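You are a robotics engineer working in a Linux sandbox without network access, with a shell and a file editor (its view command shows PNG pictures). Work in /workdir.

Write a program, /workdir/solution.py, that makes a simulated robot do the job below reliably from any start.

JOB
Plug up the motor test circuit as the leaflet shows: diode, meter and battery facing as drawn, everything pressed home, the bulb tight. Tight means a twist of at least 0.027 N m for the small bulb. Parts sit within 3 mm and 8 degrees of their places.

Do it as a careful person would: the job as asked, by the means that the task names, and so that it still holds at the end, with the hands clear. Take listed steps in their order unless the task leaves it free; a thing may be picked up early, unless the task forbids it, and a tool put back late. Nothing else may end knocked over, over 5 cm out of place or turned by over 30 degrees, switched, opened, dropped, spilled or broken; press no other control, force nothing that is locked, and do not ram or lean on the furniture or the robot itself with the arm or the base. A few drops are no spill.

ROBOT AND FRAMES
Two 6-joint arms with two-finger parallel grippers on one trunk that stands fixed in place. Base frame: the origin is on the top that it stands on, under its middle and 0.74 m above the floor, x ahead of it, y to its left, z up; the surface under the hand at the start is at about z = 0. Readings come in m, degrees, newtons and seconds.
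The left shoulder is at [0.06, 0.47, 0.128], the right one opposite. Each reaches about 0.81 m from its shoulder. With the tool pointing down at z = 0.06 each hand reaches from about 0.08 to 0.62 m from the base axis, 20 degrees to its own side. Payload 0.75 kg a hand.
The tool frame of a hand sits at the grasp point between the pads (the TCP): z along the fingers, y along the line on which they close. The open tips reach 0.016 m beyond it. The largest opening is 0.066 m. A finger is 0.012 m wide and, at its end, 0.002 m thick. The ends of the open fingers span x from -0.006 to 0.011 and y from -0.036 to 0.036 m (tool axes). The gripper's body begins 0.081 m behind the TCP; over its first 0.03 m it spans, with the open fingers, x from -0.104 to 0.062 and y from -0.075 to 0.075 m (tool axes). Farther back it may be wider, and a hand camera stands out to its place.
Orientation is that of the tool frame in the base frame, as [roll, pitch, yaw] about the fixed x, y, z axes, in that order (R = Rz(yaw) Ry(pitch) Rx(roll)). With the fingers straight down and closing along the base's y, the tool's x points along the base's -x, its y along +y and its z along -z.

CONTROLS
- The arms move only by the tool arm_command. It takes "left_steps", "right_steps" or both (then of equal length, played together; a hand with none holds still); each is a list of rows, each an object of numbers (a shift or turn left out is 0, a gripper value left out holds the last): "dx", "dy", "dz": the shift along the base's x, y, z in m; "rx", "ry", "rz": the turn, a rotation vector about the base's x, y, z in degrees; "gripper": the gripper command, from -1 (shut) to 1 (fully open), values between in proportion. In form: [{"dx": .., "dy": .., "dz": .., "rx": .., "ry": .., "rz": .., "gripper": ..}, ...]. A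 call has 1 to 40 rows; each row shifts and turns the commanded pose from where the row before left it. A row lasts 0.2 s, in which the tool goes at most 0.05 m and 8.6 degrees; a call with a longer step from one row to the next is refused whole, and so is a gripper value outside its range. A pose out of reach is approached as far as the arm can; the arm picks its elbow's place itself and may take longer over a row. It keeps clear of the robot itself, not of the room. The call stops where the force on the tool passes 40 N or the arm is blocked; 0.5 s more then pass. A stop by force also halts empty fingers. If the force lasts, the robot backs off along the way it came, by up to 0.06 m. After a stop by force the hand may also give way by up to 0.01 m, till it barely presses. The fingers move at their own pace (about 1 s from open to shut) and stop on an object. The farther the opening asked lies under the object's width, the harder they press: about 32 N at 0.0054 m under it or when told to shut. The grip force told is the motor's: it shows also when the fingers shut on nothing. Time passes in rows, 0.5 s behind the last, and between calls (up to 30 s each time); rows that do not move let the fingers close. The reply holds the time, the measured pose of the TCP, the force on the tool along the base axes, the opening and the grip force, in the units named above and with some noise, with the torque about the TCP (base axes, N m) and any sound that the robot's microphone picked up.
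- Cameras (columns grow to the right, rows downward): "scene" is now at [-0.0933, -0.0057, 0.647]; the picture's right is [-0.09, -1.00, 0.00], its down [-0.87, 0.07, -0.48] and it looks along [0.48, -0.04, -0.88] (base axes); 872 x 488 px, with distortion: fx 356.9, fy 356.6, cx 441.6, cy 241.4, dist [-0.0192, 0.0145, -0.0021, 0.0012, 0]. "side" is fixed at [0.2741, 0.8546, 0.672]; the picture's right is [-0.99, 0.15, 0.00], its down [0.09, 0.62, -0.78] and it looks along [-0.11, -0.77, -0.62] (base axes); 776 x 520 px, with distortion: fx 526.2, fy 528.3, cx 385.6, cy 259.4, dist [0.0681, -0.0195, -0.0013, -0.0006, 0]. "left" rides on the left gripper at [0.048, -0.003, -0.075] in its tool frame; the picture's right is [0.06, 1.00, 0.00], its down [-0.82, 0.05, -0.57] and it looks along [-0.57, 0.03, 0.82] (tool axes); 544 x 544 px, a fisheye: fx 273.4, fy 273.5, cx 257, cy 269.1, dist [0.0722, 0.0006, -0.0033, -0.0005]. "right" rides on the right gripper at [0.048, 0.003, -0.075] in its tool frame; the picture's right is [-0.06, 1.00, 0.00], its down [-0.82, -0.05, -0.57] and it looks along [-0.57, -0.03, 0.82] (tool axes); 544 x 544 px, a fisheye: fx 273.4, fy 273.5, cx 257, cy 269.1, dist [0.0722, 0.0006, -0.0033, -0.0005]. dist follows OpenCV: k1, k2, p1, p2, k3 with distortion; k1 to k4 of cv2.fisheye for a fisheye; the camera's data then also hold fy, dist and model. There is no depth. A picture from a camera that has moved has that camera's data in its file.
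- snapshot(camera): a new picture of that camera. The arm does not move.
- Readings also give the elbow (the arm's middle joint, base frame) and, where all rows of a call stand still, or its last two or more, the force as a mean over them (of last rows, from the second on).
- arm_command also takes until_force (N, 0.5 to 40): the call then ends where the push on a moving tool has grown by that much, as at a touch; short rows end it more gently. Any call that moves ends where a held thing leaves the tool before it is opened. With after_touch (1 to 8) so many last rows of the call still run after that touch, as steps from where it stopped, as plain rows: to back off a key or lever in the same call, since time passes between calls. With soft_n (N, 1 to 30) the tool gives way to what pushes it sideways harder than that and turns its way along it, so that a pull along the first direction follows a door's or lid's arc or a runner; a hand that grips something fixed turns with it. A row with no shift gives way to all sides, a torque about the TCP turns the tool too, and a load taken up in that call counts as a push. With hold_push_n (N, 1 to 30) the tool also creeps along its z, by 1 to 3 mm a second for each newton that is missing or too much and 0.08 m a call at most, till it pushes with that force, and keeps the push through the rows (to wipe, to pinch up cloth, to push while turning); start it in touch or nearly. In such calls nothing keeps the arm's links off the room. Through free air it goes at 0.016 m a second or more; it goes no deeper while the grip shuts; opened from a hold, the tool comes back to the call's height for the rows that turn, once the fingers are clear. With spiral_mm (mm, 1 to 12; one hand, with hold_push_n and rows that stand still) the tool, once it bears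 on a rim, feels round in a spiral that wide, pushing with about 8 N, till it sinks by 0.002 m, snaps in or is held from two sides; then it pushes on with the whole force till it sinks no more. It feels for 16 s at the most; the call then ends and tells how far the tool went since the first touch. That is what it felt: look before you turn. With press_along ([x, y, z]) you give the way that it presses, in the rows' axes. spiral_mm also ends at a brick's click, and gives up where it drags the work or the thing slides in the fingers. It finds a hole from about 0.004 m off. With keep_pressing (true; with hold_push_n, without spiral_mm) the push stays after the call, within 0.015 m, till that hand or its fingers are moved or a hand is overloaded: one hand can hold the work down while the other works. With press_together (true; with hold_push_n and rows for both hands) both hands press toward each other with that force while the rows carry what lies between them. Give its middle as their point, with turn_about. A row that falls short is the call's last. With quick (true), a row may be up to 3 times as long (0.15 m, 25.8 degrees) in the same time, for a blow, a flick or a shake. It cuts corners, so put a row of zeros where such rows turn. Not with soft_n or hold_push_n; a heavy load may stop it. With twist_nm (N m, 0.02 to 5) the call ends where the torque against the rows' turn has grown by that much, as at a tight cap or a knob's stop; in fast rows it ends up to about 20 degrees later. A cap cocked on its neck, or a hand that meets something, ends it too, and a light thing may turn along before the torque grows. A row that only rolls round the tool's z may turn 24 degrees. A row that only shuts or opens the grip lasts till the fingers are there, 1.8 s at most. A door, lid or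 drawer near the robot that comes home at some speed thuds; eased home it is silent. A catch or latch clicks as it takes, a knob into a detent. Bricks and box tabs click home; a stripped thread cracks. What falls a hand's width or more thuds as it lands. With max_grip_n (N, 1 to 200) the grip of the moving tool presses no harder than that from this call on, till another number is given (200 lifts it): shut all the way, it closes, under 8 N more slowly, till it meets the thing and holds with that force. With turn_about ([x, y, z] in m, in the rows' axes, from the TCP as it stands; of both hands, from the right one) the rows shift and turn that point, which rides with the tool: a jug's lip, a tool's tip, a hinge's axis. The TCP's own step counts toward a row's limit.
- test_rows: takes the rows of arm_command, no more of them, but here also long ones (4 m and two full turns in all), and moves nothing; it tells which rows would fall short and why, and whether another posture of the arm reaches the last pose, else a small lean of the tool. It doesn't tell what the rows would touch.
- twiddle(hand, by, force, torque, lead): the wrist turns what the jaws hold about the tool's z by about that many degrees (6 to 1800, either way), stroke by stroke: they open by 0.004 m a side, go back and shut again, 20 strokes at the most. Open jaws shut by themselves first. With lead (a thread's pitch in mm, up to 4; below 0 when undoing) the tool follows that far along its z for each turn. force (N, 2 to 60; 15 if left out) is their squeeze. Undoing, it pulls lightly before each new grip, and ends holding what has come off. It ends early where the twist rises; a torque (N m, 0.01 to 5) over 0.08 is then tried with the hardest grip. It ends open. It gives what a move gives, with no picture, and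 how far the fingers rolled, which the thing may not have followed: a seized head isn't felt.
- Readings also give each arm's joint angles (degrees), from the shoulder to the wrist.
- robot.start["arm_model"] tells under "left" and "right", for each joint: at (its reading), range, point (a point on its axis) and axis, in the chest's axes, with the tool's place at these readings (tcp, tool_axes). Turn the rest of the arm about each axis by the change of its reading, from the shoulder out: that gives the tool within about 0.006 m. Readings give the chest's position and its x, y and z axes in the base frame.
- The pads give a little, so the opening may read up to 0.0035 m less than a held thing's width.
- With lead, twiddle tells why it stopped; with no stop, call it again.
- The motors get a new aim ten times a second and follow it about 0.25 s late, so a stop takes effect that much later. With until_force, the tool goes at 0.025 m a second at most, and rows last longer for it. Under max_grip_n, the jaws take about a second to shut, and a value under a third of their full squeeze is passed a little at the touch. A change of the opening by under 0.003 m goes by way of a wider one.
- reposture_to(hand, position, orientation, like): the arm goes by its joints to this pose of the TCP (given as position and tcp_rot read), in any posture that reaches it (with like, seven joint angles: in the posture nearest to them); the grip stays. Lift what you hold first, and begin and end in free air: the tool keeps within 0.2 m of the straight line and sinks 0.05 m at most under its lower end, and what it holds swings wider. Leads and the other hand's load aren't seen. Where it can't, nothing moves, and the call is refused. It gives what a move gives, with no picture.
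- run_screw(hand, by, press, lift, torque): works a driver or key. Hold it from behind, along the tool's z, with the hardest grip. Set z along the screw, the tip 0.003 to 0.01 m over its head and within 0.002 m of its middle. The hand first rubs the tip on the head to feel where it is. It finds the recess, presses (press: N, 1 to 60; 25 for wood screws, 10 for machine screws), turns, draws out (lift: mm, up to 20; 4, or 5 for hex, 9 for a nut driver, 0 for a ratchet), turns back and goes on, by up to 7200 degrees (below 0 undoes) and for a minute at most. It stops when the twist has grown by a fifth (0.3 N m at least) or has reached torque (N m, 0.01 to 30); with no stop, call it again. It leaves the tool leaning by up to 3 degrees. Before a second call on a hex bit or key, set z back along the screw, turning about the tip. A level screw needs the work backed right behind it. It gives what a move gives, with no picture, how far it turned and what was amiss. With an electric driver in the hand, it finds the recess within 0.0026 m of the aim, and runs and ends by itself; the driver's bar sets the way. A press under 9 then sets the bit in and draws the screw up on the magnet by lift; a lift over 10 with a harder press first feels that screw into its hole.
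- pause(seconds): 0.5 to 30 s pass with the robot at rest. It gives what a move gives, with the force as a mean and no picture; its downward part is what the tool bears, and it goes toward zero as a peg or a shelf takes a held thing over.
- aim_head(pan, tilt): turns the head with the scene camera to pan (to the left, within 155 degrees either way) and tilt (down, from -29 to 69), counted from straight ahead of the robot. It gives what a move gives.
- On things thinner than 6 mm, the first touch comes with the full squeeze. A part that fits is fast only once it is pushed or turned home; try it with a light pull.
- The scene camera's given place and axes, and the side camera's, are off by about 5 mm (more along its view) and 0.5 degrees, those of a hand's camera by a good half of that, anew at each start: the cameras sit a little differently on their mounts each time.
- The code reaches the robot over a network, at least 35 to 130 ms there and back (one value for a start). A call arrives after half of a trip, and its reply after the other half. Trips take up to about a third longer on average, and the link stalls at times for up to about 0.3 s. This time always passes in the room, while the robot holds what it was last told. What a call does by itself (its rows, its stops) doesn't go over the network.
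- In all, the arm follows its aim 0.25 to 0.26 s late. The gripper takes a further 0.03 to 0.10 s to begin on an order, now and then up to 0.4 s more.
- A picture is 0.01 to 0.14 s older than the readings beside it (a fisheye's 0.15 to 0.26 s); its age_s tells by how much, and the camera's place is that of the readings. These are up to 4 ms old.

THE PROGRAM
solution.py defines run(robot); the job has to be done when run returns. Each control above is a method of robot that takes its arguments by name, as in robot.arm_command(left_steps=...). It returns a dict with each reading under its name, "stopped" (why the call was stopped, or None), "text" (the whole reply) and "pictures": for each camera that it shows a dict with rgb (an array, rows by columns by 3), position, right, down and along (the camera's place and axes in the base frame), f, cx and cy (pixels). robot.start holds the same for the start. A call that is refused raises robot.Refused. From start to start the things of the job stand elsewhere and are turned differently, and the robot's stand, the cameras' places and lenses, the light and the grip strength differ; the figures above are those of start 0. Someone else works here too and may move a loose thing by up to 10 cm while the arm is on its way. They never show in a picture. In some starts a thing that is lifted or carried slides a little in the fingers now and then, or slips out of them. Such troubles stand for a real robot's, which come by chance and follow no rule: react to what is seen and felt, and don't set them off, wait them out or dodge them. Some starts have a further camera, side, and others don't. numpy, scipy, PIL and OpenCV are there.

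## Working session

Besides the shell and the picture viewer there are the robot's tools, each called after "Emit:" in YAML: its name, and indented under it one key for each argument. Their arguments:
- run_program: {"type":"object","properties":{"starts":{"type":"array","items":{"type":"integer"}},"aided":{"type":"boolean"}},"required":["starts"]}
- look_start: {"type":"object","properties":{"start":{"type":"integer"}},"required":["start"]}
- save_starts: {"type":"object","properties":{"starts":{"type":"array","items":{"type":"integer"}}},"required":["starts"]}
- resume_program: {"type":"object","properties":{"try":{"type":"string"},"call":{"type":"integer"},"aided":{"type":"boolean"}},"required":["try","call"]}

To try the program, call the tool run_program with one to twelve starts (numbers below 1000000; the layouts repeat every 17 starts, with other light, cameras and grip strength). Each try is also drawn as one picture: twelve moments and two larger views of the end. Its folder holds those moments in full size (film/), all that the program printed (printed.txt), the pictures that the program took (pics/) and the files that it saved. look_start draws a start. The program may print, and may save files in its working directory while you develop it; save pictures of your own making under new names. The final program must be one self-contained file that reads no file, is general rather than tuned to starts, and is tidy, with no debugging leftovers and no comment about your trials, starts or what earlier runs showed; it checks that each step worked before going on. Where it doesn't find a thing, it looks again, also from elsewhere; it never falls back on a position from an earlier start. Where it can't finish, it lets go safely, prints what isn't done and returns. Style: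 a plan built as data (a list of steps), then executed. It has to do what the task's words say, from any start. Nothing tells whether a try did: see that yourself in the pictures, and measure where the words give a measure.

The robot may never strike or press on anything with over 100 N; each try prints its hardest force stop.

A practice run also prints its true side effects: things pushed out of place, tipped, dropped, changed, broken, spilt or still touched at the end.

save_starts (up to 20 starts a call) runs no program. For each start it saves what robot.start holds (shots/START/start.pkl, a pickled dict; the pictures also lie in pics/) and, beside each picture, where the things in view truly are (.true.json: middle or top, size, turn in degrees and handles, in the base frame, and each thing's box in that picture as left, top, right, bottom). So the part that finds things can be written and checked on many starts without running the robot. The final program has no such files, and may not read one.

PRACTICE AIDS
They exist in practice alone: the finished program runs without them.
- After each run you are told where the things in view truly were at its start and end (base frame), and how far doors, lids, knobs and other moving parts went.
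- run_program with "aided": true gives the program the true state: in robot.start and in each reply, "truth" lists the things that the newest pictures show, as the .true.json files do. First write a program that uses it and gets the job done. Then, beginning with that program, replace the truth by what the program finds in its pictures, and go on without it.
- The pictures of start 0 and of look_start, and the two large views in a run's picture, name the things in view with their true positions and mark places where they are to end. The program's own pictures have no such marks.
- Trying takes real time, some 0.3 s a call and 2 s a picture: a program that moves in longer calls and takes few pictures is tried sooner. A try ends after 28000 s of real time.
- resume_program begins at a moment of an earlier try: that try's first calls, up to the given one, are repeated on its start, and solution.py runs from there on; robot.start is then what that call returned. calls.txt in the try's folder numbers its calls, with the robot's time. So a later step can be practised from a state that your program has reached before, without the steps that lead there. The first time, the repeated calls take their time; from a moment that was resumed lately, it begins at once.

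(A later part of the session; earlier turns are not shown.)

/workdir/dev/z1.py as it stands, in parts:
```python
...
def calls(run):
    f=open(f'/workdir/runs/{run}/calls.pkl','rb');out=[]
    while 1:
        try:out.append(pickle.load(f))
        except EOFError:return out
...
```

```bash
cd /workdir/dev; wc -l src/*; cat src/50_arm*
```

```text
   120 src/10_head.py
   197 src/20_body.py
   128 src/30_parts.py
    40 src/35_hand.py
   458 src/40_vision.py
   268 src/50_arm.py
   146 src/55_calib.py
    50 src/58_survey.py
   157 src/60_space.py
   229 src/70_grasp.py
   148 src/75_scout.py
   402 src/80_job.py
    70 src/90_plan.py
  2413 total
# ---------------------------------------------------------------- the arms

UPPER_ARM, FOREARM, WRIST, BEND = 0.30585, 0.3, 0.1999, 11.227 * DEG
ELBOW_RADIUS, WRIST_RADIUS, FOOT_RADIUS, POLE_RADIUS = 62 * MM, 35 * MM, 110 * MM, 45 * MM
LOWEST = np.array([-170, -95, 28, -168, 15, -168]) * DEG
HIGHEST = np.array([170, 67, 160, 168, 120, 168]) * DEG
# How far the command must lead each joint to overcome its friction; then, for each metre of
# lever that the arm's weight has on the joint, how much that lead grows and how far the joint sags.
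PLAY = np.array([0.13, 0.55, 0.4, 0.12, 0.17, 0.18]) * DEG
BINDING = np.array([0, 0.9, 0, 0, 0, 0]) * DEG
SAG = np.array([0, 2.2, 1.4, 6.0, 1.15, 0]) * DEG
# How far the robot eases the command off after a push.
GIVE = 7 * MM
STILL = [{"dx": 0}]


def given_camera(picture):
    return pose(axes_from(picture["along"], np.array(picture["down"])), picture["position"])


class Arm:
    """The geometry of an arm with its calibration, and its state as last read."""

    def __init__(self, hand, start):
        self.hand, self.side = hand, 1 if hand == "right" else -1
        self.shoulder = np.array([0.06, -0.47 * self.side, 0.128])
        self.base, self.offsets = np.eye(4), np.zeros(6)
        self.mount = inverse(self.given_tool(start)) @ given_camera(start["pictures"][hand])
        self.eye, self.white = self.mount, np.full(3, 200.0)
        self.q = self.aim = self.solve(self.given_tool(start))
        self.load, self.grasp, self.mishaps = None, None, []
        self.read(start)

    def given_tool(self, reply):
        rotation = Rotation.from_euler("xyz", reply[self.hand + "_tcp_rot"], degrees=True)
        return pose(rotation.as_matrix(), reply[self.hand + "_position"])

    def read(self, reply):
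        self.q = self.solve(self.given_tool(reply))
        self.aim = self.q + np.clip(self.aim - self.q, -self.play(self.q), self.play(self.q))
        self.opening = reply[self.hand + "_opening"]

    def links(self, q):
        """The poses of upper arm, forearm and tool in the robot's base frame."""
        q = np.moveaxis(q, -1, 0)
        upper = shift(self.shoulder) @ about(Z, self.side * q[0]) @ about(Y, q[1] + BEND)
        fore = upper @ shift(UPPER_ARM * Z) @ about(Y, q[2] - BEND)
        wrist = fore @ shift(FOREARM * Z) @ about(Z, self.side * q[3]) @ about(Y, q[4]) @ about(Z, self.side * q[5])
        return upper, fore, wrist @ shift(WRIST * Z)

    def solve(self, tools):
        """The joint angles for these tool poses in the robot's base frame."""
        x, y, z = np.moveaxis(tools[..., :3, 3] - WRIST * tools[..., :3, 2] - self.shoulder, -1, 0)
        heading = np.arctan2(y, x)
        bend = np.arccos(np.clip((x * x + y * y + z * z - UPPER_ARM ** 2 - FOREARM ** 2) / (2 * UPPER_ARM * FOREARM), -1, 1))
        lean = np.arctan2(np.hypot(x, y), z) - np.arctan2(FOREARM * np.sin(bend), UPPER_ARM + FOREARM * np.cos(bend))
        w = about(Y, -lean - bend) @ about(Z, -heading) @ tools
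        return np.stack([self.side * heading, lean - BEND, bend + BEND, self.side * np.arctan2(w[..., 1, 2], w[..., 0, 2]),
                         np.arccos(np.clip(w[..., 2, 2], -1, 1)), self.side * np.arctan2(w[..., 2, 1], -w[..., 2, 0])], -1)

    def tool_at(self, q):
        return self.base @ self.links(q + self.offsets)[2]

    def joints_for(self, tools):
        return self.solve(inverse(self.base) @ tools) - self.offsets

    @property
    def tool(self):
        return self.tool_at(self.q)

    def elbow(self, q):
        """The middle of the elbow's bulge, which lies behind the joint."""
        heading, lean = np.moveaxis((q + self.offsets)[..., :2] * [self.side, 1], -1, 0)
        way = np.stack([np.sin(lean) * np.cos(heading), np.sin(lean) * np.sin(heading), np.cos(lean)], -1)
        return apply(self.base, self.shoulder + UPPER_ARM * np.cos(BEND) * way)

    def clearance(self, tools):
        """The room to spare in these poses between the hand and the arm's foot, or the forearm and the camera's pole."""
        axis = apply(self.base, self.shoulder + np.linspace(-0.11, 0.04, 4)[:, None] * Z)
        axis = ((axis - tools[..., None, :3, 3]) @ tools[..., :3, :3])[..., None, :]
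        foot = np.linalg.norm(axis - np.clip(axis, HULL[:, 0], HULL[:, 1]), axis=-1).min((-1, -2))
        start = self.shoulder[:2]
        reach = (inverse(self.base) @ tools @ shift(-WRIST * Z))[..., :2, 3] - start
        share = np.clip(-(reach @ start) / np.sum(reach * reach, -1), 0, 1)
        return np.minimum(foot - FOOT_RADIUS, np.linalg.norm(start + share[..., None] * reach, axis=-1) - POLE_RADIUS)

    def strain(self, tools):
        """A cost that grows as these poses near the joints' limits, the robot itself, the wall or an earlier mishap."""
        q, own = self.joints_for(tools), self.clearance(tools)
        wall = np.minimum(self.elbow(q)[..., 1] - ELBOW_RADIUS, (tools @ shift(-WRIST * Z))[..., 1, 3] - WRIST_RADIUS) - WALL
        room = np.minimum(q - LOWEST, HIGHEST - q) / (np.array([20, 10, 20, 20, 15, 15]) * DEG)
        room = np.concatenate([room, np.stack([own / 0.025, own / 0.025, (wall - 14 * MM) / 0.035], -1)], -1)
        mishaps = sum((distance(tools, tool) < 25 * MM) & (angle(tools, tool) < 25 * DEG) for tool in self.mishaps)
        return np.where(room.min(-1) > 0, np.sum(np.maximum(1 - room, 0) ** 2, -1) + 2 * mishaps, np.inf)

    def cloud(self, q):
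        """Points on the elbow, the forearm, the hand and its load at each of these joint angles."""
        _, fore, tool = (self.base @ link for link in self.links(q + self.offsets))
        points = [hand_cloud(self.opening)[::4]] + ([apply(self.load.place, self.load.kind.body.corners[::3])] if self.load else [])
        elbow = self.elbow(q)[..., None, :] + ELBOW_RADIUS * np.r_[np.eye(3), -np.eye(3)]
        return np.concatenate([elbow, apply(fore, LIMB.cloud[::2]), apply(tool, np.vstack(points))], -2)

    def solid(self, q, loaded=True):
        upper, fore, tool = (self.base @ link for link in self.links(q + self.offsets))
        load = [self.load.kind.body.at(tool @ self.load.place)] if self.load and loaded else []
        return joined([LIMB.at(upper), LIMB.at(fore), hand_solid(self.opening).at(tool), *load])

    def levers(self, q):
        _, fore, tool = self.links(q + 1e-5 * np.eye(7, 6))
        heights = tool[:, 2, 3] - 0.12 * tool[:, 2, 2] + 0.8 * fore[:, 2, 3]
        return (heights[6] - heights[:6]) / 1e-5

    def play(self, q):
        return PLAY + BINDING * np.abs(self.levers(q))

    def command(self, aim):
        """The commanded pose under which the joints sag to the aim."""
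        return self.links(aim - SAG * self.levers(aim))[2]

    def slacken(self, rise=0.0):
        """Notes that the robot has made the measured pose the commanded one, and then given way upward."""
        self.aim = self.solve(shift(rise * Z) @ self.links(self.q)[2]) + SAG * self.levers(self.q)

    def rows_to(self, aim):
        a, b = self.command(self.aim), self.command(aim)
        count = int(max(distance(a, b) / 0.049, angle(a, b) / (8.5 * DEG))) + 1
        step = np.r_[b[:3, 3] - a[:3, 3], turn_vector(b @ inverse(a)) / DEG] / count
        self.aim = aim
        return [dict(zip(("dx", "dy", "dz", "rx", "ry", "rz"), step.tolist())) for _ in range(count)]

    def rows_along(self, path):
        """Rows that take the joints along a path; each joint is led by its play."""
        rows = []
        for last, q in zip([self.q, *path], path):
            rows += self.rows_to(q + np.where(np.abs(q - last) > 0.02 * DEG, np.sign(q - last) * self.play(q), self.aim - last))
        return rows


def eased(count):
    """Shares of a way for so many rows, with a gentle start and end."""
    steps = np.r_[0.5, np.ones(count), 0.5, 0.2]
    return np.cumsum(steps) / steps.sum()


class Rig:
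    """The robot's controls, in terms of the bench frame; it counts the parts heard to snap home and not to pop out."""

    def __init__(self, robot):
        self.robot = robot
        self.arms = [Arm(hand, robot.start) for hand in HANDS]
        self.snaps = 0

    def other(self, arm):
        return self.arms[arm is self.arms[0]]

    def call(self, control, **arguments):
        try:
            reply = getattr(self.robot, control)(**arguments)
        except self.robot.Refused as refusal:
            raise Setback(f"{control} was refused: {refusal}") from refusal
        for arm in self.arms:
            arm.read(reply)
        self.snaps += reply.get("heard", "").count("snap") - reply.get("heard", "").count("pop")
        return reply

    def play(self, arm, rows, **options):
        for first in range(0, len(rows), 40):
            reply = self.call("arm_command", **{arm.hand + "_steps": rows[first:first + 40]}, **options)
            if reply["stopped"] or "out of reach" in reply["text"]:
                arm.slacken()
                raise Setback(f"the {arm.hand} arm was stopped: {reply['stopped'] or 'out of reach'}")
        return reply

    def run_along(self, arm, path):
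        rows = arm.rows_along(path)
        lead = arm.aim - path[-1]
        self.play(arm, rows)
        arm.aim = arm.q + lead

    def follow(self, arm, corners):
        """Moves the joints in straight lines through these joint angles, slowing down at each."""
        shares = np.linspace(0, 1, 9)[1:]
        fine = np.vstack([arm.q] + [a + shares[:, None] * (b - a) for a, b in zip([arm.q, *corners], corners)])
        tools = arm.tool_at(fine)
        rows = np.array([max(distance(a, b) / 0.045, angle(a, b) / (8 * DEG)) for a, b in zip(tools, tools[1:])])
        rows = np.r_[0, np.cumsum(rows + 0.3 * np.isin(np.arange(len(rows)) % 8, (0, 7)))]
        self.run_along(arm, np.array([np.interp(eased(int(rows[-1])) * rows[-1], rows, joint) for joint in fine.T]).T)

    def glide(self, arm, goal, pace=15 * MM):
        """Moves the tool in a straight line, by about the pace in each row."""
        start = arm.tool
        rows = max(distance(start, goal) / pace, angle(start, goal) / (6 * DEG))
        tools = np.array([between(start, goal, share) for share in (eased(int(rows)) if rows > 0.7 else [1])])
        path = arm.joints_for(tools)
        if np.abs(np.diff([arm.q, *path], axis=0)).max() > 40 * DEG or path[:, 2].min() < BEND + DEG:
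            raise Setback(f"the {arm.hand} arm cannot go there in a straight line")
        self.run_along(arm, path)

    def approach(self, arm, goal, way, distances=(12 * MM, 4 * MM, 0), within=MM):
        """Comes up to a pose along a direction, in stages of which each mends the error of the last."""
        stages = [(short, 0) for short in distances[:-1]] + [(distances[-1], within * k) for k in (1, 1, 1.2, 1.5, 2, 2.5)]
        for short, tolerance in stages:
            aim = shift(-short * way) @ goal
            self.glide(arm, aim, 10 * MM)
            miss = (aim - arm.tool)[:3, 3]
            if np.linalg.norm(miss - 0.55 * (miss @ way) * way) < tolerance:
                return
            if miss @ way > 8.5 * MM or np.linalg.norm(miss) > 16 * MM:
                break
        raise Setback(f"the {arm.hand} hand is held up")

    def bear_down(self, arm, push, rows=STILL * 12, **options):
        """Plays the rows while the tool is lowered until it pushes with this force."""
        reply = self.call("arm_command", **{arm.hand + "_steps": rows}, hold_push_n=push,
                          press_along=[0, 0, -1], **options)
        arm.slacken(GIVE if reply["stopped"] else 0)
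        return reply

    def feel_in(self, arm, push, depth, width):
        """Lowers a held part, feels for its hole unless it sinks by the depth, pushes it in and eases off.

        A part that bears on a rim skids as the joints give; it then starts anew, a little to the other side.
        Tells whether it felt round in vain.
        """
        top = arm.tool
        light = self.bear_down(arm, 2, STILL * 8)[arm.hand + "_force"][2]
        went = (arm.tool - top)[:3, 3]
        skid = went * [1, 1, 0] * (np.hypot(*went[:2]) > 2.2 * MM)
        if skid.any():
            self.glide(arm, shift(9 * MM * Z) @ arm.tool)
            self.approach(arm, shift(-0.5 * skid) @ top, -Z, (4 * MM, 0), 1.3 * MM)
        seek = -went[2] <= depth or skid.any()
        reply = self.bear_down(arm, push, STILL, spiral_mm=width) if seek else self.bear_down(arm, push)
        in_vain = seek and not reply["stopped"]
        for _ in range(0 if reply["stopped"] else 4):
            if reply[arm.hand + "_force"][2] > light + 8:
                reply = self.play(arm, [{"dz": 2.5 * MM}] + STILL * 2)
        return in_vain

    def wipe(self, arm, move):
        """Lowers the tool to a light touch and keeps that up over a level move."""
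        row = dict(zip(("dx", "dy"), (move @ arm.base[:3, :2] / 8).tolist()))
        self.bear_down(arm, 2, STILL * 10 + [row] * 8 + STILL)

    def wind(self, arm, by, **options):
        """Rolls the wrist clockwise by this angle; tells how far it got and whether the twist stopped it."""
        start = arm.side * arm.q[5]
        row = dict(zip(("rx", "ry", "rz"), (10 * np.sign(by) * arm.command(arm.aim)[:3, 2]).tolist()))
        reply = self.bear_down(arm, 1.5, [row] * round(abs(by) / (10 * DEG)) + STILL, **options)
        return arm.side * arm.q[5] - start, "torque" in (reply["stopped"] or "")

    def spread(self, arm, opening):
        rows = [{"gripper": float(np.clip(2 * opening / WIDEST - 1, -1, 1))}]
        if all(self.call("arm_command", **{arm.hand + "_steps": rows})["stopped"] for _ in range(3)):
            raise Setback(f"the {arm.hand} fingers are held up")

    def shut(self, arm, force):
        """Takes the strain off the joints, so that the hand will not creep, and shuts the fingers."""
        self.play(arm, arm.rows_to(arm.q) + [{"gripper": -1}], max_grip_n=force)

    def look(self, arm, slack=0.7 * MM):
        """A view from the camera of this hand."""
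        picture = self.robot.snapshot(camera=arm.hand)["pictures"][arm.hand]
        other = self.other(arm)
        blockers = [finger_solid(arm.opening).at(arm.tool), other.solid(other.q, loaded=False)]
        return View(picture, arm.tool @ arm.eye, arm.white, blockers, slack)
```

```bash
cd /workdir/dev; cat z1.py; cat z2.py; cat z6.py; cat > z8.py <<'E'
import sys
from z1 import calls
import numpy as np
for run,a,b in (("035_start79",158,163),("035_start85",165,171)):
    C=calls(run)
    for i in range(a-1,b):
        c,k,r=C[i]
        if c!="arm_command": print(i,c); continue
        rows=k.get("left_steps") or k.get("right_steps")
        print(i,len(rows),rows[0] if len(rows)<5 else "",{x:y for x,y in k.items() if "steps" not in x},np.round(r["left_position"],4),r["left_force"],r["stopped"], r.get("heard"))
E
python3 z8.py
```

```text
from x5 import *
def calls(run):
    f=open(f'/workdir/runs/{run}/calls.pkl','rb');out=[]
    while 1:
        try:out.append(pickle.load(f))
        except EOFError:return out
if __name__=='__main__':
  for run,ts in (('020_start3',[1213.9,1234.7,1255.4,1276.1,1297.0]),('025_start35',[247.6]),('029_start69',[240.0,417.1,431.2,482.3,496.5,497.9,499.0,499.8,501.9,522.2,535.2,548.0,560.7,573.3])):
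    rig,sp,d=load(run);arm=rig.arms[0];C=calls(run)
    for t in ts:
        c,k,r=min(C,key=lambda x:abs(x[2]['time']-t));arm.read(r);T=arm.given_tool(r)
        out=[]
        for name,P in (('palm%d'%i,Body(p,spacing=3*MM).cloud) for i,p in enumerate(PALM.pieces)):
            p=apply(T,P)-arm.shoulder;g=np.linalg.norm(np.c_[p[:,:2],np.maximum(p[:,2]-.037,0)],axis=1);i=g.argmin();out.append('%s %.0f z%.0f %s'%(name,g[i]*1000,(p[i,2]+.128)*1000,np.round(P[i]*1000)))
        p=apply(T,finger_cloud(arm.opening))-arm.shoulder;g=np.linalg.norm(p[:,:2],axis=1);i=g.argmin();out.append('fing %.0f z%.0f'%(g[i]*1000,(p[i,2]+.128)*1000))
        print(run,t,'q',np.degrees(arm.q).round(),'open %.0f'%(arm.opening*1000),'strain %.1f'%arm.strain(arm.tool),*out,'F',r['left_force'],sep=' | ')
from z1 import *
import collections
# forces after feel_in (soft call) and before the fingers open
rows=[]
for run in sorted(glob.glob('/workdir/runs/029_*')):
    C=calls(run.split('/')[-1])
    for i,(c,k,r) in enumerate(C):
        h='left' if 'left_steps' in k else 'right'
        if k.get('soft_n'):
            rows.append((run[-7:],r['time'],C[i-1][2][h+'_force'][2],r[h+'_force'][2],(np.array(r[h+'_position'])-C[i-1][2][h+'_position'])[2]*1000,C[i+1][2]['stopped'] and 'STOP',C[i+1][2][h+'_force'][2]))
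for r in rows:print(*r)
from z1 import *
for run in sorted(glob.glob('/workdir/runs/02[3589]_*')):
    n=run.split('/')[-1]
    try:C=calls(n)
    except Exception:continue
    out=[];last=None;hand=None
    for i,(c,k,r) in enumerate(C):
        if k.get('twist_nm'):
            h='left' if 'left_steps' in k else 'right'
            b=[t for t in r.get('truth',[]) if 'small bulb' in t['name']];p=[t for t in C[i-1][2].get('truth',[]) if 'small bulb' in t['name']]
            roll=abs(r[h+'_joint angles'][6]-C[i-1][2][h+'_joint angles'][6])
            if b and p:out.append('%.0f/%.0f%s z%.0f'%(roll,(p[0]['yaw']-b[0]['yaw']+20)%360-20,'*' if r['stopped'] else '',b[0]['centre'][2]*1000))
            else:out.append('%.0f/?'%roll)
    if out:print(n,' | '.join(out))
157 7  {} [0.3 0.1 0.1] [2.3, -4.4, -3.5] None None
158 15  {} [0.3 0.5 0.3] [8.8, 0.5, 6.4] None None
159 39  {} [0.3 0.5 0.3] [3.5, 0.8, 0.6] None None
160 3 {'dx': 0.0020857910155878123, 'dy': -0.001322887642215581, 'dz': -0.003389984694657039, 'rx': 0.03413155219473616, 'ry': 0.05795434750512055, 'rz': -0.22635096964805795} {} [0.3 0.5 0.3] [3.9, 0.7, 0.6] None None
161 1 {'dx': -0.00232862383546667, 'dy': 0.000411210682872587, 'dz': -0.006653905284649764, 'rx': 0.15056648460251146, 'ry': 0.12896139287352856, 'rz': 0.016806613529468554} {} [0.3 0.5 0.3] [3.7, -0.6, -0.7] None None
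162 1 {'dx': -0.0002880021503562369, 'dy': -8.387974483591021e-05, 'dz': -0.00511062872300444, 'rx': -0.12314732915645994, 'ry': -0.18410004469467411, 'rz': 0.17205605188392936} {} [0.3 0.5 0.3] [4.3, -0.3, 0.1] None None
164 3 {'dx': -0.0016110968143149274, 'dy': -0.0020044344932167724, 'dz': -0.0018150050500794768, 'rx': -0.09702860352913033, 'ry': 0.26851736678356736, 'rz': -0.021180678672089764} {} [0.3 0.  0.3] [2.7, -1.8, 6.1] None None
165 1 {'dx': -0.003881167961665488, 'dy': 0.0026796428546703444, 'dz': 0.01706945324695952, 'rx': -1.3225349043376031, 'ry': -1.501499189795204, 'rz': 0.5678791427066162} {} [0.3 0.  0.3] [12.9, -13.4, 4.2] None None
166 2 {'dx': 0.002830827916628642, 'dy': -0.0019587653123591398, 'dz': -0.006681550314589668, 'rx': 0.4293684968680142, 'ry': 0.4927594155639314, 'rz': -0.11390702835532138} {'max_grip_n': 200} [0.3 0.  0.3] [-0.4, -0.5, 0.1] None None
167 1 {'gripper': 0.26969696969696955} {} [0.3 0.  0.3] [1.0, -0.6, -0.2] None None
168 7  {} [0.3 0.  0.3] [0.6, 0.2, -0.1] None None
169 29  {} [0.3 0.  0.3] [1.0, -0.4, -0.3] None None
170 13  {} [ 0.3 -0.1  0.1] [2.4, -4.1, 5.8] None None
```

```bash
cd /workdir/dev; cat src/80_job.py
```

```text
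# ---------------------------------------------------------------- handling

THREAD, FULL_STROKE, SHORT_STROKE = 900 * DEG, 320 * DEG, 60 * DEG


def differ(a, b, most_shift, most_turn):
    return distance(a, b) > most_shift or angle(a, b) > most_turn


class Worker:
    """Picks up parts, passes them from hand to hand and sets them in their places."""

    def __init__(self, rig, scout):
        self.rig, self.scout, self.space = rig, scout, scout.space
        self.astray, self.setbacks = None, 0

    @property
    def holder(self):
        return next((arm for arm in self.rig.arms if arm.load), None)

    def carry_out(self, step):
        """Tries a step until it has worked; the planning shies from each pose that it went wrong at."""
        for arm in self.rig.arms:
            arm.mishaps.clear()
        for self.setbacks in range(ATTEMPTS):
            try:
                step.action(self, step)
                return self.press_popped(step)
            except Setback as setback:
                print(f"{step.kind.name}: {setback}")
                arm, tool = self.space.errand
                arm.mishaps.append(tool)
                self.take_stock()
        raise Setback(f"the {step.kind.name} could not be dealt with")

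    def take_stock(self):
        """Notes a part that has slipped out of the fingers."""
        arm = self.holder
        if arm and arm.opening < 0.5 * arm.grasp.width:
            self.astray, arm.load = (arm.load.kind, arm.tool[:3, 3]), None

    @contextmanager
    def reaching(self, arm):
        """Takes the hand back to where it is now if anything goes wrong, with open fingers unless it has a load."""
        tool, opening = arm.tool, arm.opening
        try:
            yield
        except Setback:
            self.take_stock()
            if not arm.load:
                self.rig.spread(arm, max(opening, arm.opening + 6 * MM))
            self.rig.glide(arm, tool)
            raise

    def sight_board(self, arm, slack):
        """A view by this hand, put right by the landmarks in it; and the pose that turns bench poses into the arm's own."""
        view = self.rig.look(arm, slack)
        if view.eye[2] < 0.25:
            view, _, _ = registered(view, (3 * MM, 1.5 * MM), 2 * WOBBLE)
        return view, arm.tool @ arm.eye @ inverse(view.camera)

    # ------------------------------------------------------------ taking

    def fetch(self, step, ends):
        """Picks up a part for the step; gives the rest of its route."""
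        near = step.seats[0, :3, 3]
        if self.astray:
            (kind, near), self.astray = self.astray, None
            self.scout.find(kind, len(self.space.lying(kind)) + 1, near)
        self.scout.find(step.kind, 1, None)
        parts = sorted(self.space.lying(step.kind), key=lambda part: np.linalg.norm(part.core - near))
        if not parts:
            raise Setback("it is not to be found")
        for part in parts:
            _, route = cheapest_route(part.kind, self.rig.arms, self.starts(part), ends, self.space.skyline())
            if route and (route[0].cost < 4 or self.setbacks % 3 != 1):
                self.pick(part, route[0])
                return route[1:]
        self.make_room(parts[0])
        raise Setback("there was no good way to its place from where it lay")

    def starts(self, part, *without):
        return bench_holds(self.rig.arms, grasps_of(part.kind), [part.place], self.space.obstacles([part, *without]))

    def easy_start(self, part, *without):
        return next((hold for hold in self.starts(part, *without)[:1] if hold.cost < 4), None)

    def make_room(self, wanted):
        """Carries the part, or else a neighbour that is in the way, to an easier spot; or draws the part out of its corner."""
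        neighbours = [part for part in self.space.loose if np.linalg.norm(part.core - wanted.core) < 0.07]
        neighbours.sort(key=lambda part: np.linalg.norm(part.core - wanted.core))
        touches = bench_holds(self.rig.arms, touches_of(wanted), [wanted.place], self.space.obstacles([wanted]))
        for part in neighbours:
            hold = (not touches or self.setbacks >= 3 or self.easy_start(wanted, part)) and self.easy_start(part)
            if hold:
                self.pick(part, hold)
                self.measure_load(hold.arm, self.rig.look(hold.arm, 0.15 * MM))
                return self.lay_down(hold.arm, part.place @ inverse(hold.arm.load.place))
        self.space.loose.remove(wanted)
        self.astray = wanted.kind, wanted.core
        if touches:
            self.draw_out(wanted, touches[0].arm, touches[0].tool)

    def draw_out(self, part, arm, tool):
        """Slides a part toward free room with the fingertips resting on it."""
        move = self.space.way_out(arm, part, tool)
        self.space.travel(arm, tool @ shift(-55 * MM * Z))
        self.rig.spread(arm, 0)
        with self.reaching(arm):
            self.rig.approach(arm, shift(4 * MM * Z) @ tool, tool[:3, 2], within=2 * MM)
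            self.rig.wipe(arm, move)
        self.astray = part.kind, part.core + move
        self.rig.glide(arm, arm.tool @ shift(-55 * MM * Z))

    def pick(self, part, hold):
        arm, rig = hold.arm, self.rig
        rig.spread(arm, hold.opening)
        self.space.travel(arm, hold.tool @ shift(-45 * MM * Z))
        self.space.loose.remove(part)
        self.astray = part.kind, part.core
        view = rig.look(arm, 0.2 * MM)
        view.blockers.append(self.space.obstacles().beside(part.core))
        firm = firmness(np.eye(4), (3, 3, 0.7), (1, 1, 3))
        fit = refit(part.kind, [view], part.place, firm)
        if not believable(fit, -70) or differ(fit.place, part.place, 4 * MM, 8 * DEG):
            self.scout.letdowns.append(part.core)
            raise Setback("it is not where it was")
        for earlier in part.views:
            earlier.slack = 1.2 * MM
        fit = refit(part.kind, [*part.views, view], part.place, firm)
        part.place = hold.place = fit.place
        part.sureness = facing_lead(part.kind, [*part.views, view], fit, firm)
        with self.reaching(arm):
            rig.approach(arm, hold.tool, hold.tool[:3, 2])
            self.shut_on(arm, hold.grasp, part)
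        self.astray = None
        rig.glide(arm, shift(45 * MM * Z) @ arm.tool, 10 * MM)

    def shut_on(self, arm, grasp, part):
        """Shuts the fingers on a part whose pose is known, and takes it as the load if it is between them."""
        self.rig.shut(arm, part.kind.squeeze)
        if not grasp.width - part.kind.give < arm.opening < grasp.width + 2.5 * MM:
            raise Setback("the fingers missed it")
        place = inverse(arm.tool) @ part.place
        across = place[:3, :3] @ grasp.tool[:3, 1]
        contact = apply(place, grasp.contact)
        place = shift(contact * [1, 0, 1]) @ pose(turn(np.cross(across, Y))) @ shift(-contact) @ place
        arm.load = Part(part.kind, place, sureness=part.sureness, anchor=place)
        arm.grasp = replace(grasp, width=arm.opening + MM)

    def measure_load(self, arm, view):
        """Measures how the part lies in the hand, which side is up and which way it faces; tells whether it is made out."""
        load, tool = arm.load, view.camera @ inverse(arm.eye)
        firm = firmness(tool, (1.5, 1, 1.5), (1.5, 0.7, 1.5))
        fit = refit(load.kind, [view], tool @ load.anchor, firm)
        slid = search_slid(load.kind, view, tool, tool @ load.anchor)
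        if slid.merit > fit.merit + 60 + 2 * np.linalg.norm(apply(slid.place - fit.place, load.kind.core)) / MM:
            fit, load.anchor = slid, inverse(tool) @ slid.place
        others = [refit(load.kind, [view], fit.place @ overturn, firm) for overturn in load.kind.overturns]
        other = max([fit, *others], key=lambda fit: fit.score)
        if other.score > fit.score + 22:
            fit, load.anchor, load.sureness = other, inverse(tool) @ other.place, 0
        if load.kind.symmetry == 1:
            other = refit(load.kind, [view], fit.place @ HALF_TURN, firm)
            load.sureness += fit.score - other.score
            if load.sureness < 0:
                fit, load.anchor, load.sureness = other, inverse(tool) @ other.place, -load.sureness
        made_out = believable(fit, -45) and abs(arm.opening - arm.grasp.width) < load.kind.give
        if made_out:
            load.place = inverse(tool) @ fit.place
        return made_out

    def lay_down(self, arm, attitude=DOWN):
        """Lays what the hand holds on a free spot, with the tool leaning as in the given pose."""
        self.take_stock()
        if arm.load:
            tool, floor = self.space.free_spot(arm, attitude)
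            self.space.travel(arm, tool)
            drop = apply(arm.tool @ arm.load.place, arm.load.kind.body.corners)[:, 2].min() - floor
            self.rig.glide(arm, shift((12 * MM - min(drop, 80 * MM)) * Z) @ arm.tool)
            self.rig.bear_down(arm, 2)
            self.astray = arm.load.kind, arm.tool[:3, 3]
            self.let_go(arm, arm.opening + 12 * MM)

    def let_go(self, arm, opening, back=55 * MM):
        arm.load = None
        self.rig.spread(arm, opening)
        self.rig.glide(arm, arm.tool @ shift(-back * Z))

    # ------------------------------------------------------------ carrying

    def set_in(self, step):
        """Sees to it that a part sits in the step's place and, if it is one that snaps in, that it is home."""
        if self.holder and (self.setbacks % 4 == 0 or self.holder.load.kind is not step.kind):
            self.lay_down(self.holder)
        if not self.seated_for(step):
            self.bring(step)
        if step.kind in SHOULDERS and not self.seated_for(step).home:
            self.press_home(step)

    def bring(self, step):
        """Fetches a part, takes it along its route and sets it in place; plans anew whenever it has slid."""
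        ends = bench_holds(self.rig.arms, grasps_of(step.kind), step.seats, self.space.obstacles())
        route = None if self.holder else self.fetch(step, ends)
        for _ in range(12):
            arm = self.holder
            view, bias = self.sight_board(arm, 0.15 * MM)
            if not self.measure_load(arm, view):
                self.lay_down(arm)
                raise Setback("it is not in the hand as it was")
            if not route or differ(inverse(arm.load.place), arm.grasp.tool, 3 * MM, 6 * DEG):
                route = self.route_onward(arm, step, ends)
            lift = step.stroke + 22 * MM if len(route) == 1 else 0
            tool = shift(lift * Z) @ route[0].place @ inverse(arm.load.place)
            if differ(arm.tool, tool, 20 * MM, 8 * DEG):
                self.space.travel(arm, tool)
            elif len(route) > 1:
                self.pass_over(arm, route.pop(0), view)
            else:
                return self.insert(step, route[0], bias)
        raise Setback("it does not stay put in the fingers")

    def route_onward(self, arm, step, ends):
        """The cheapest route for the part as it now lies in the hand; lays it down if there is none."""
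        tool = inverse(arm.load.place)
        arm.grasp = Grasp(tool, arm.grasp.width, apply(tool @ inverse(arm.grasp.tool), arm.grasp.contact))
        start = Hold(arm, arm.grasp, arm.tool @ arm.load.place)
        _, route = cheapest_route(step.kind, self.rig.arms, [start], self.direct_holds(arm, step) + ends, self.space.skyline())
        if not route:
            self.lay_down(arm)
            raise Setback("no way to its place from this grasp")
        return route[1:]

    def direct_holds(self, arm, step):
        """The holds that set the load in place as the arm has it; at a cost, those in which the fingers land a little early."""
        holds = []
        for leeway, cost in ((0, 0), (0.4 * step.stroke, 2.5)):
            for hold in bench_holds([arm], [arm.grasp], step.seats, self.space.obstacles().at(shift(-leeway * Z))):
                holds.append(replace(hold, cost=hold.cost + cost + 0.1 * np.abs(arm.joints_for(hold.tool) - arm.q).max()))
        return sorted(holds, key=lambda hold: hold.cost)

    def pass_over(self, giver, hold, own):
        """Hands the part over, with the view of it that the giver has just taken."""
        taker, rig, load = hold.arm, self.rig, giver.load
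        standoff = max(55 * MM, 30 * MM - apply(inverse(hold.grasp.tool), load.kind.body.corners)[:, 2].min())
        rig.spread(taker, hold.opening)
        self.space.travel(taker, giver.tool @ load.place @ hold.grasp.tool @ shift(-standoff * Z))
        own.slack = 2 * MM
        with self.reaching(taker):
            for stages, within in (((25 * MM,), 4 * MM), ((10 * MM, 3 * MM, 0), MM)):
                place = self.sight_offer(giver, own, rig.look(taker, 0.2 * MM))
                goal = place @ hold.grasp.tool
                rig.approach(taker, goal, goal[:3, 2], stages, within)
            self.shut_on(taker, hold.grasp, Part(load.kind, place, sureness=load.sureness))
        self.let_go(giver, giver.grasp.width + 2 * PASS_GAPE, 70 * MM)

    def sight_offer(self, giver, own, view):
        """The pose of the giver's load by its own view and the taker's, which may show that it faces the other way."""
        load, tool = giver.load, own.camera @ inverse(giver.eye)
        halves = [np.eye(4), HALF_TURN][:1 + (load.kind.symmetry == 1)]
        fits = [search_offered(load.kind, own, view, tool, tool @ load.place @ half) for half in halves]
        fit, half = max(zip(fits, halves), key=lambda pair: pair[0].score)
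        if not believable(refit(load.kind, [view], fit.place, firmness(tool, [0.3] * 3, [0.3] * 3)), -70):
            raise Setback("the other hand's camera does not see it")
        load.sureness += fits[0].score - fits[-1].score
        place = fit.place @ half
        if angle(place, tool @ load.place) > 8 * DEG:
            load.anchor = pose(tool[:3, :3].T @ place[:3, :3], load.core) @ shift(-load.kind.core)
            raise Setback("it has turned in the fingers")
        return place

    # ------------------------------------------------------------ setting in place

    def insert(self, step, hold, bias):
        """Feels the held part into its place, lets it go and checks it."""
        arm, rig, snaps = hold.arm, self.rig, self.rig.snaps
        load, seat = arm.load, bias @ hold.place
        with self.reaching(arm):
            rig.approach(arm, shift((step.stroke + 2 * MM) * Z) @ seat @ inverse(load.place), -Z)
            in_vain = rig.feel_in(arm, step.push, 0.55 * step.stroke, step.seek * min(1 + self.setbacks / 6, 1.5))
            if rig.snaps <= snaps:
                self.measure_load(arm, rig.look(arm, 0.15 * MM))
                off = inverse(seat) @ arm.tool @ load.place
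                sunk = -4 * MM < off[2, 3] < max(step.stroke / 2, 3.5 * MM) and not (in_vain and step.kind in SHOULDERS)
                if not sunk or np.hypot(*off[:2, 3]) > 8 * MM or off[2, 2] < np.cos(18 * DEG):
                    raise Setback("it did not go in")
        part = Part(step.kind, hold.place, sureness=load.sureness)
        self.astray = part.kind, part.core
        self.let_go(arm, hold.opening)
        part.home = rig.snaps > snaps
        self.check_seat(part, self.sight_board(arm, 0.3 * MM)[0])

    def check_seat(self, part, view):
        """Notes the part as seated if this view, or else two more, show it in its place and facing the right way."""
        if part in self.space.seated:
            self.space.seated.remove(part)
        self.astray = part.kind, part.core
        kind, firm = part.kind, firmness(part.place, (1, 1, 3), (3, 3, 3))
        starts = part.place @ about(Z, np.arange(0, 120, 15 if kind is PROPELLER else 120) * DEG)
        for views in (lambda: [view], lambda: self.scout.close_views(part.core)):
            views = views()
            fit = max((refit(kind, views, start, firm) for start in starts), key=lambda fit: fit.merit)
            in_place = believable(fit, -60) and distance(fit.place, part.place) < 7 * MM and fit.place[2, 2] > np.cos(14 * DEG)
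            if (in_place or part.home) and facing_lead(kind, views, fit, firm) + min(part.sureness, 20) >= 0:
                self.space.seated.append(part)
                self.astray = None
                return
        raise Setback("it does not sit in its place")

    def seated_for(self, step):
        return next((part for part in self.space.seated
                     if part.kind is step.kind and distance(part.place, step.seats[0]) < 8 * MM), None)

    def press(self, part, push):
        """Presses a seated part down with the fingertips; gives the arm that did it."""
        rig = self.rig
        holds = bench_holds(rig.arms, presses_of(part.kind), [part.place], self.space.obstacles([part]))
        if not holds:
            raise Setback("it cannot be pressed")
        arm, tool, snaps = holds[0].arm, holds[0].tool, rig.snaps
        self.space.travel(arm, shift(45 * MM * Z) @ tool)
        rig.spread(arm, holds[0].grasp.width)
        _, bias = self.sight_board(arm, 0.3 * MM)
        with self.reaching(arm):
            rig.approach(arm, shift(7 * MM * Z) @ bias @ tool, -Z, within=2 * MM)
            rig.bear_down(arm, push)
        part.home |= rig.snaps > snaps
        rig.glide(arm, shift(55 * MM * Z) @ arm.tool)
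        return arm

    def press_home(self, step):
        """Presses the step's part, harder and harder while it has not snapped home; if it will not, it is set in anew."""
        part = self.seated_for(step)
        if not part:
            raise Setback("it is not in its place")
        for push in (22, 27, 30):
            arm = self.press(part, push)
            if part.home:
                return
        if self.setbacks < ATTEMPTS // 2:
            self.space.seated.remove(part)
            self.astray = part.kind, part.core
            raise Setback("it does not snap home")
        self.check_seat(part, self.sight_board(arm, 0.3 * MM)[0])
        print(f"{part.kind.name}: it sits in its place, but was not heard to snap home")

    def press_popped(self, step):
        """Presses the parts that were home, the nearest first, for as long as one of them has popped out."""
        home = sorted((part for part in self.space.seated if part.home), key=lambda part: distance(part.place, step.seats[0]))
        for part in home:
            if self.rig.snaps < len(home):
                with suppress(Setback):
                    self.press(part, 22)
        self.rig.snaps = len(home)

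    # ------------------------------------------------------------ screwing

    def stroke(self, step, bulb, by, **options):
        """Grips a seated bulb from above and turns it clockwise by the angle; tells whether the twist stopped it."""
        rig, width = self.rig, np.ptp(bulb.kind.body.corners[:, 0])
        tool = shift(step.seats[0, :3, 3] + (TIP[2] + 2 * MM) * Z) @ DOWN
        arm = min(rig.arms, key=lambda arm: arm.strain(tool))
        tool = arm.tool_at(np.r_[arm.joints_for(tool)[:5], -arm.side * by / 2])
        self.space.travel(arm, shift(40 * MM * Z) @ tool)
        rig.spread(arm, width + 13 * MM)
        view, bias = self.sight_board(arm, 0.3 * MM)
        if bulb.wound < FULL_STROKE / 2 or self.setbacks:
            self.check_seat(bulb, view)
        with self.reaching(arm):
            rig.approach(arm, bias @ tool, -Z, (22 * MM, 10 * MM, 3 * MM, 0), 3.5 * MM)
            rig.shut(arm, bulb.kind.squeeze)
            if abs(arm.opening - width) > 3.5 * MM:
                raise Setback("the fingers missed it")
            turned, stopped = rig.wind(arm, by, **options)
            bulb.wound += turned
            if abs(arm.opening - width) > 3.5 * MM:
                raise Setback("the fingers slipped off it")
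        self.let_go(arm, width + 13 * MM, 40 * MM)
        return stopped

    def screw_tight(self, step):
        """Turns the bulb until the twist stops it at the end of its thread, or twice running; undoes an early jam.

        The robot eases the twist off at such a stop, so a last short stroke goes on until the fingers slip.
        """
        if not self.seated_for(step):
            self.set_in(next(earlier for earlier in PLAN if earlier.kind is step.kind))
        elif self.setbacks:
            self.press(next(part for part in self.space.seated if part.kind is HOLDER), 22)
        bulb, last_stop = self.seated_for(step), -np.inf
        for _ in range(10):
            by = np.clip(THREAD + SHORT_STROKE - bulb.wound, SHORT_STROKE, FULL_STROKE)
            if self.stroke(step, bulb, by, twist_nm=step.twist):
                if bulb.wound > 0.9 * THREAD or bulb.wound < last_stop + SHORT_STROKE:
                    break
                last_stop = bulb.wound
        else:
            raise Setback("it does not get tight")
        if bulb.wound < 0.8 * THREAD and self.setbacks < 2:
            self.stroke(step, bulb, -FULL_STROKE)
            raise Setback("it jammed before it was in")
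        self.stroke(step, bulb, 40 * DEG)
```

```bash
cd /workdir/dev; cat > z8.py <<'E'
from z1 import *
for run,a,b in (("035_start79",297,306),("035_start85",308,318)):
    C=calls(run)
    for i,(c,k,r) in enumerate(C):
        if not a<r['time']<b: continue
        if c!="arm_command": print(i,c); continue
        rows=k.get("left_steps") or k.get("right_steps")
        print(i,r['time'],len(rows),{x:y for x,y in k.items() if "steps" not in x},np.round(np.array(r["left_position"])*1000,1).tolist(),r["left_force"],(r["stopped"] or '')[:30], r.get("heard"))
# all ease-offs
print()
for run in sorted(glob.glob('/workdir/runs/035_*')):
    C=calls(run.split('/')[-1]); out=[]
    for i,(c,k,r) in enumerate(C):
        h='left' if 'left_steps' in k else 'right'
        rows=k.get(h+'_steps')
        if rows and len(rows)==3 and rows[0]=={'dz':2.5e-3}:
            p=C[i-1][2]
            first = C[i-1][1].get('hold_push_n')
            out.append(('| ' if first else '')+'%.0f>%.0f%s'%(p[h+'_force'][2],r[h+'_force'][2],'STOP' if r['stopped'] else ''))
    print(run[-7:],' '.join(out))
E
python3 z8.py
```

```text
96 297.1 1 {} [389.0, -113.1, 73.4] [16.5, -25.2, -0.3]  None
97 299.3 8 {'hold_push_n': 2, 'press_along': [0, 0, -1]} [388.0, -113.1, 64.7] [14.5, -21.6, 6.4]  None
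98 302.3 12 {'hold_push_n': 22, 'press_along': [0, 0, -1]} [388.1, -114.8, 57.3] [-3.6, 9.1, 23.5]  snap
99 303.6 3 {} [387.9, -114.9, 57.7] [-3.7, 5.1, 2.7] stopped in row 3 (left hand):  None
100 305.1 5 {} [390.4, -115.7, 114.6] [-17.2, 26.7, 0.3]  pop
104 310.2 8 {'hold_push_n': 2, 'press_along': [0, 0, -1]} [390.5, -110.1, 65.6] [12.9, -17.5, 6.9]  None
105 313.2 12 {'hold_push_n': 22, 'press_along': [0, 0, -1]} [391.4, -111.4, 57.9] [-0.6, 6.9, 24.1]  snap
106 314.4 3 {} [391.5, -111.4, 57.9] [-4.5, 12.6, 19.4]  None
107 315.5 3 {} [391.6, -111.2, 58.4] [0.5, 2.0, 2.7] stopped in row 3 (left hand):  None
108 317.1 5 {} [390.1, -112.0, 113.8] [-16.4, 24.3, -0.2]  pop

start79 | 24>3STOP | 26>23 23>21 21>14
start80 | 25>24 24>14 | 25>21 21>14 14>10 | 24>19 | 27>22 22>15
start81 | 24>23 23>19 19>19 19>17 | 19>12 | 27>21 21>15
start82 | 24>23 23>16 16>10 | 24>20 20>13 13>11 | 20>12
start83 | 27>21 21>17 17>11 11>9 | 21>18 18>15 15>1
start84 | 15>8
start85 | 24>19 19>3STOP | 24>20 20>17 17>13 13>10 | 25>21 21>19 19>16 16>13 | 19>18 18>10
start86 | 27>21 21>20 20>14 | 25>18 18>19 19>10
start87 | 15>6 | 24>21 21>18 18>12 | 22>9
start88 | 24>19 19>14 14>12 12>7 | 25>20 20>16 16>12 | 13>7
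start89 | 23>18 18>14 14>13
start90 | 26>22 22>16 16>13 | 18>11 | 27>20 20>17 17>13 | 28>25 25>22 22>18 18>15 | 27>22 22>16 16>13
```

```bash
cd /workdir/dev; cat > z9.py <<'E'
from z1 import *
import sys
for run in sorted(glob.glob('/workdir/runs/%s_*'%sys.argv[1])):
    n=run.split('/')[-1]
    try:C=calls(n)
    except Exception:continue
    out=[]
    for i,(c,k,r) in enumerate(C):
        if k.get('hold_push_n')==1.5:
            h='left' if 'left_steps' in k else 'right'
            roll=abs(r[h+'_joint angles'][6]-C[i-1][2][h+'_joint angles'][6])
            def bulb(rng):
                for j in rng:
                    if 0<=j<len(C):
                        b=[t for t in C[j][2].get('truth',[]) if 'small bulb' in t['name']]
                        if b: return b[0]
            p=bulb(range(i-1,i-4,-1)); b=bulb(range(i,i+4))
            if b and p:out.append('%.0f/%.0f%s z%.1f T%.2f'%(roll,(p['yaw']-b['yaw']+20)%360-20,'*' if r['stopped'] else '',b['centre'][2]*1000,r[h+'_wrist_torque'][2]))
            else:out.append('%.0f/?'%roll)
    if out:print(n,' | '.join(out))
E
python3 z9.py 035
```

```text
035_start79 320/321 z70.0 T0.11 | 320/322 z68.0 T0.06 | 312/295* z67.0 T-0.04 | 39/2 z67.0 T0.16
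035_start80 320/320 z69.0 T0.03 | 320/318 z68.0 T0.03 | 266/257* z67.0 T-0.08 | 40/5 z67.0 T0.07
035_start81 320/320 z70.0 T0.07 | 320/325 z68.0 T0.02 | 268/254* z67.0 T-0.09 | 39/2 z66.0 T0.08
035_start82 320/321 z70.0 T0.05 | 320/319 z68.0 T0.06 | 267/254* z67.0 T-0.14 | 39/4 z67.0 T0.16
035_start83 320/317 z69.0 T0.00 | 320/320 z68.0 T-0.02 | 266/262* z67.0 T-0.04 | 39/2 z67.0 T0.12
035_start84 320/321 z70.0 T0.08 | 320/322 z68.0 T0.02 | 293/280* z67.0 T-0.10 | 39/3 z67.0 T0.15
035_start85 320/323 z70.0 T0.00 | 320/322 z68.0 T0.06 | 275/253* z67.0 T-0.09 | 39/2 z67.0 T0.14
035_start86 320/320 z69.0 T0.04 | 319/317 z68.0 T0.04 | 264/261* z67.0 T-0.09 | 40/2 z66.0 T0.10
035_start87 320/325 z70.0 T0.08 | 320/321 z68.0 T0.08 | 262/258* z67.0 T-0.09 | 39/3 z67.0 T0.17
035_start88 320/321 z70.0 T0.00 | 320/320 z68.0 T0.05 | 284/272* z67.0 T-0.06 | 39/3 z67.0 T0.15
035_start89 320/321 z69.0 T0.02 | 320/321 z68.0 T0.06 | 262/258* z67.0 T-0.09 | 39/2 z67.0 T0.14
035_start90 320/319 z70.0 T-0.01 | 320/321 z68.0 T-0.03 | 277/257* z66.0 T-0.04 | 40/2 z67.0 T0.01
```

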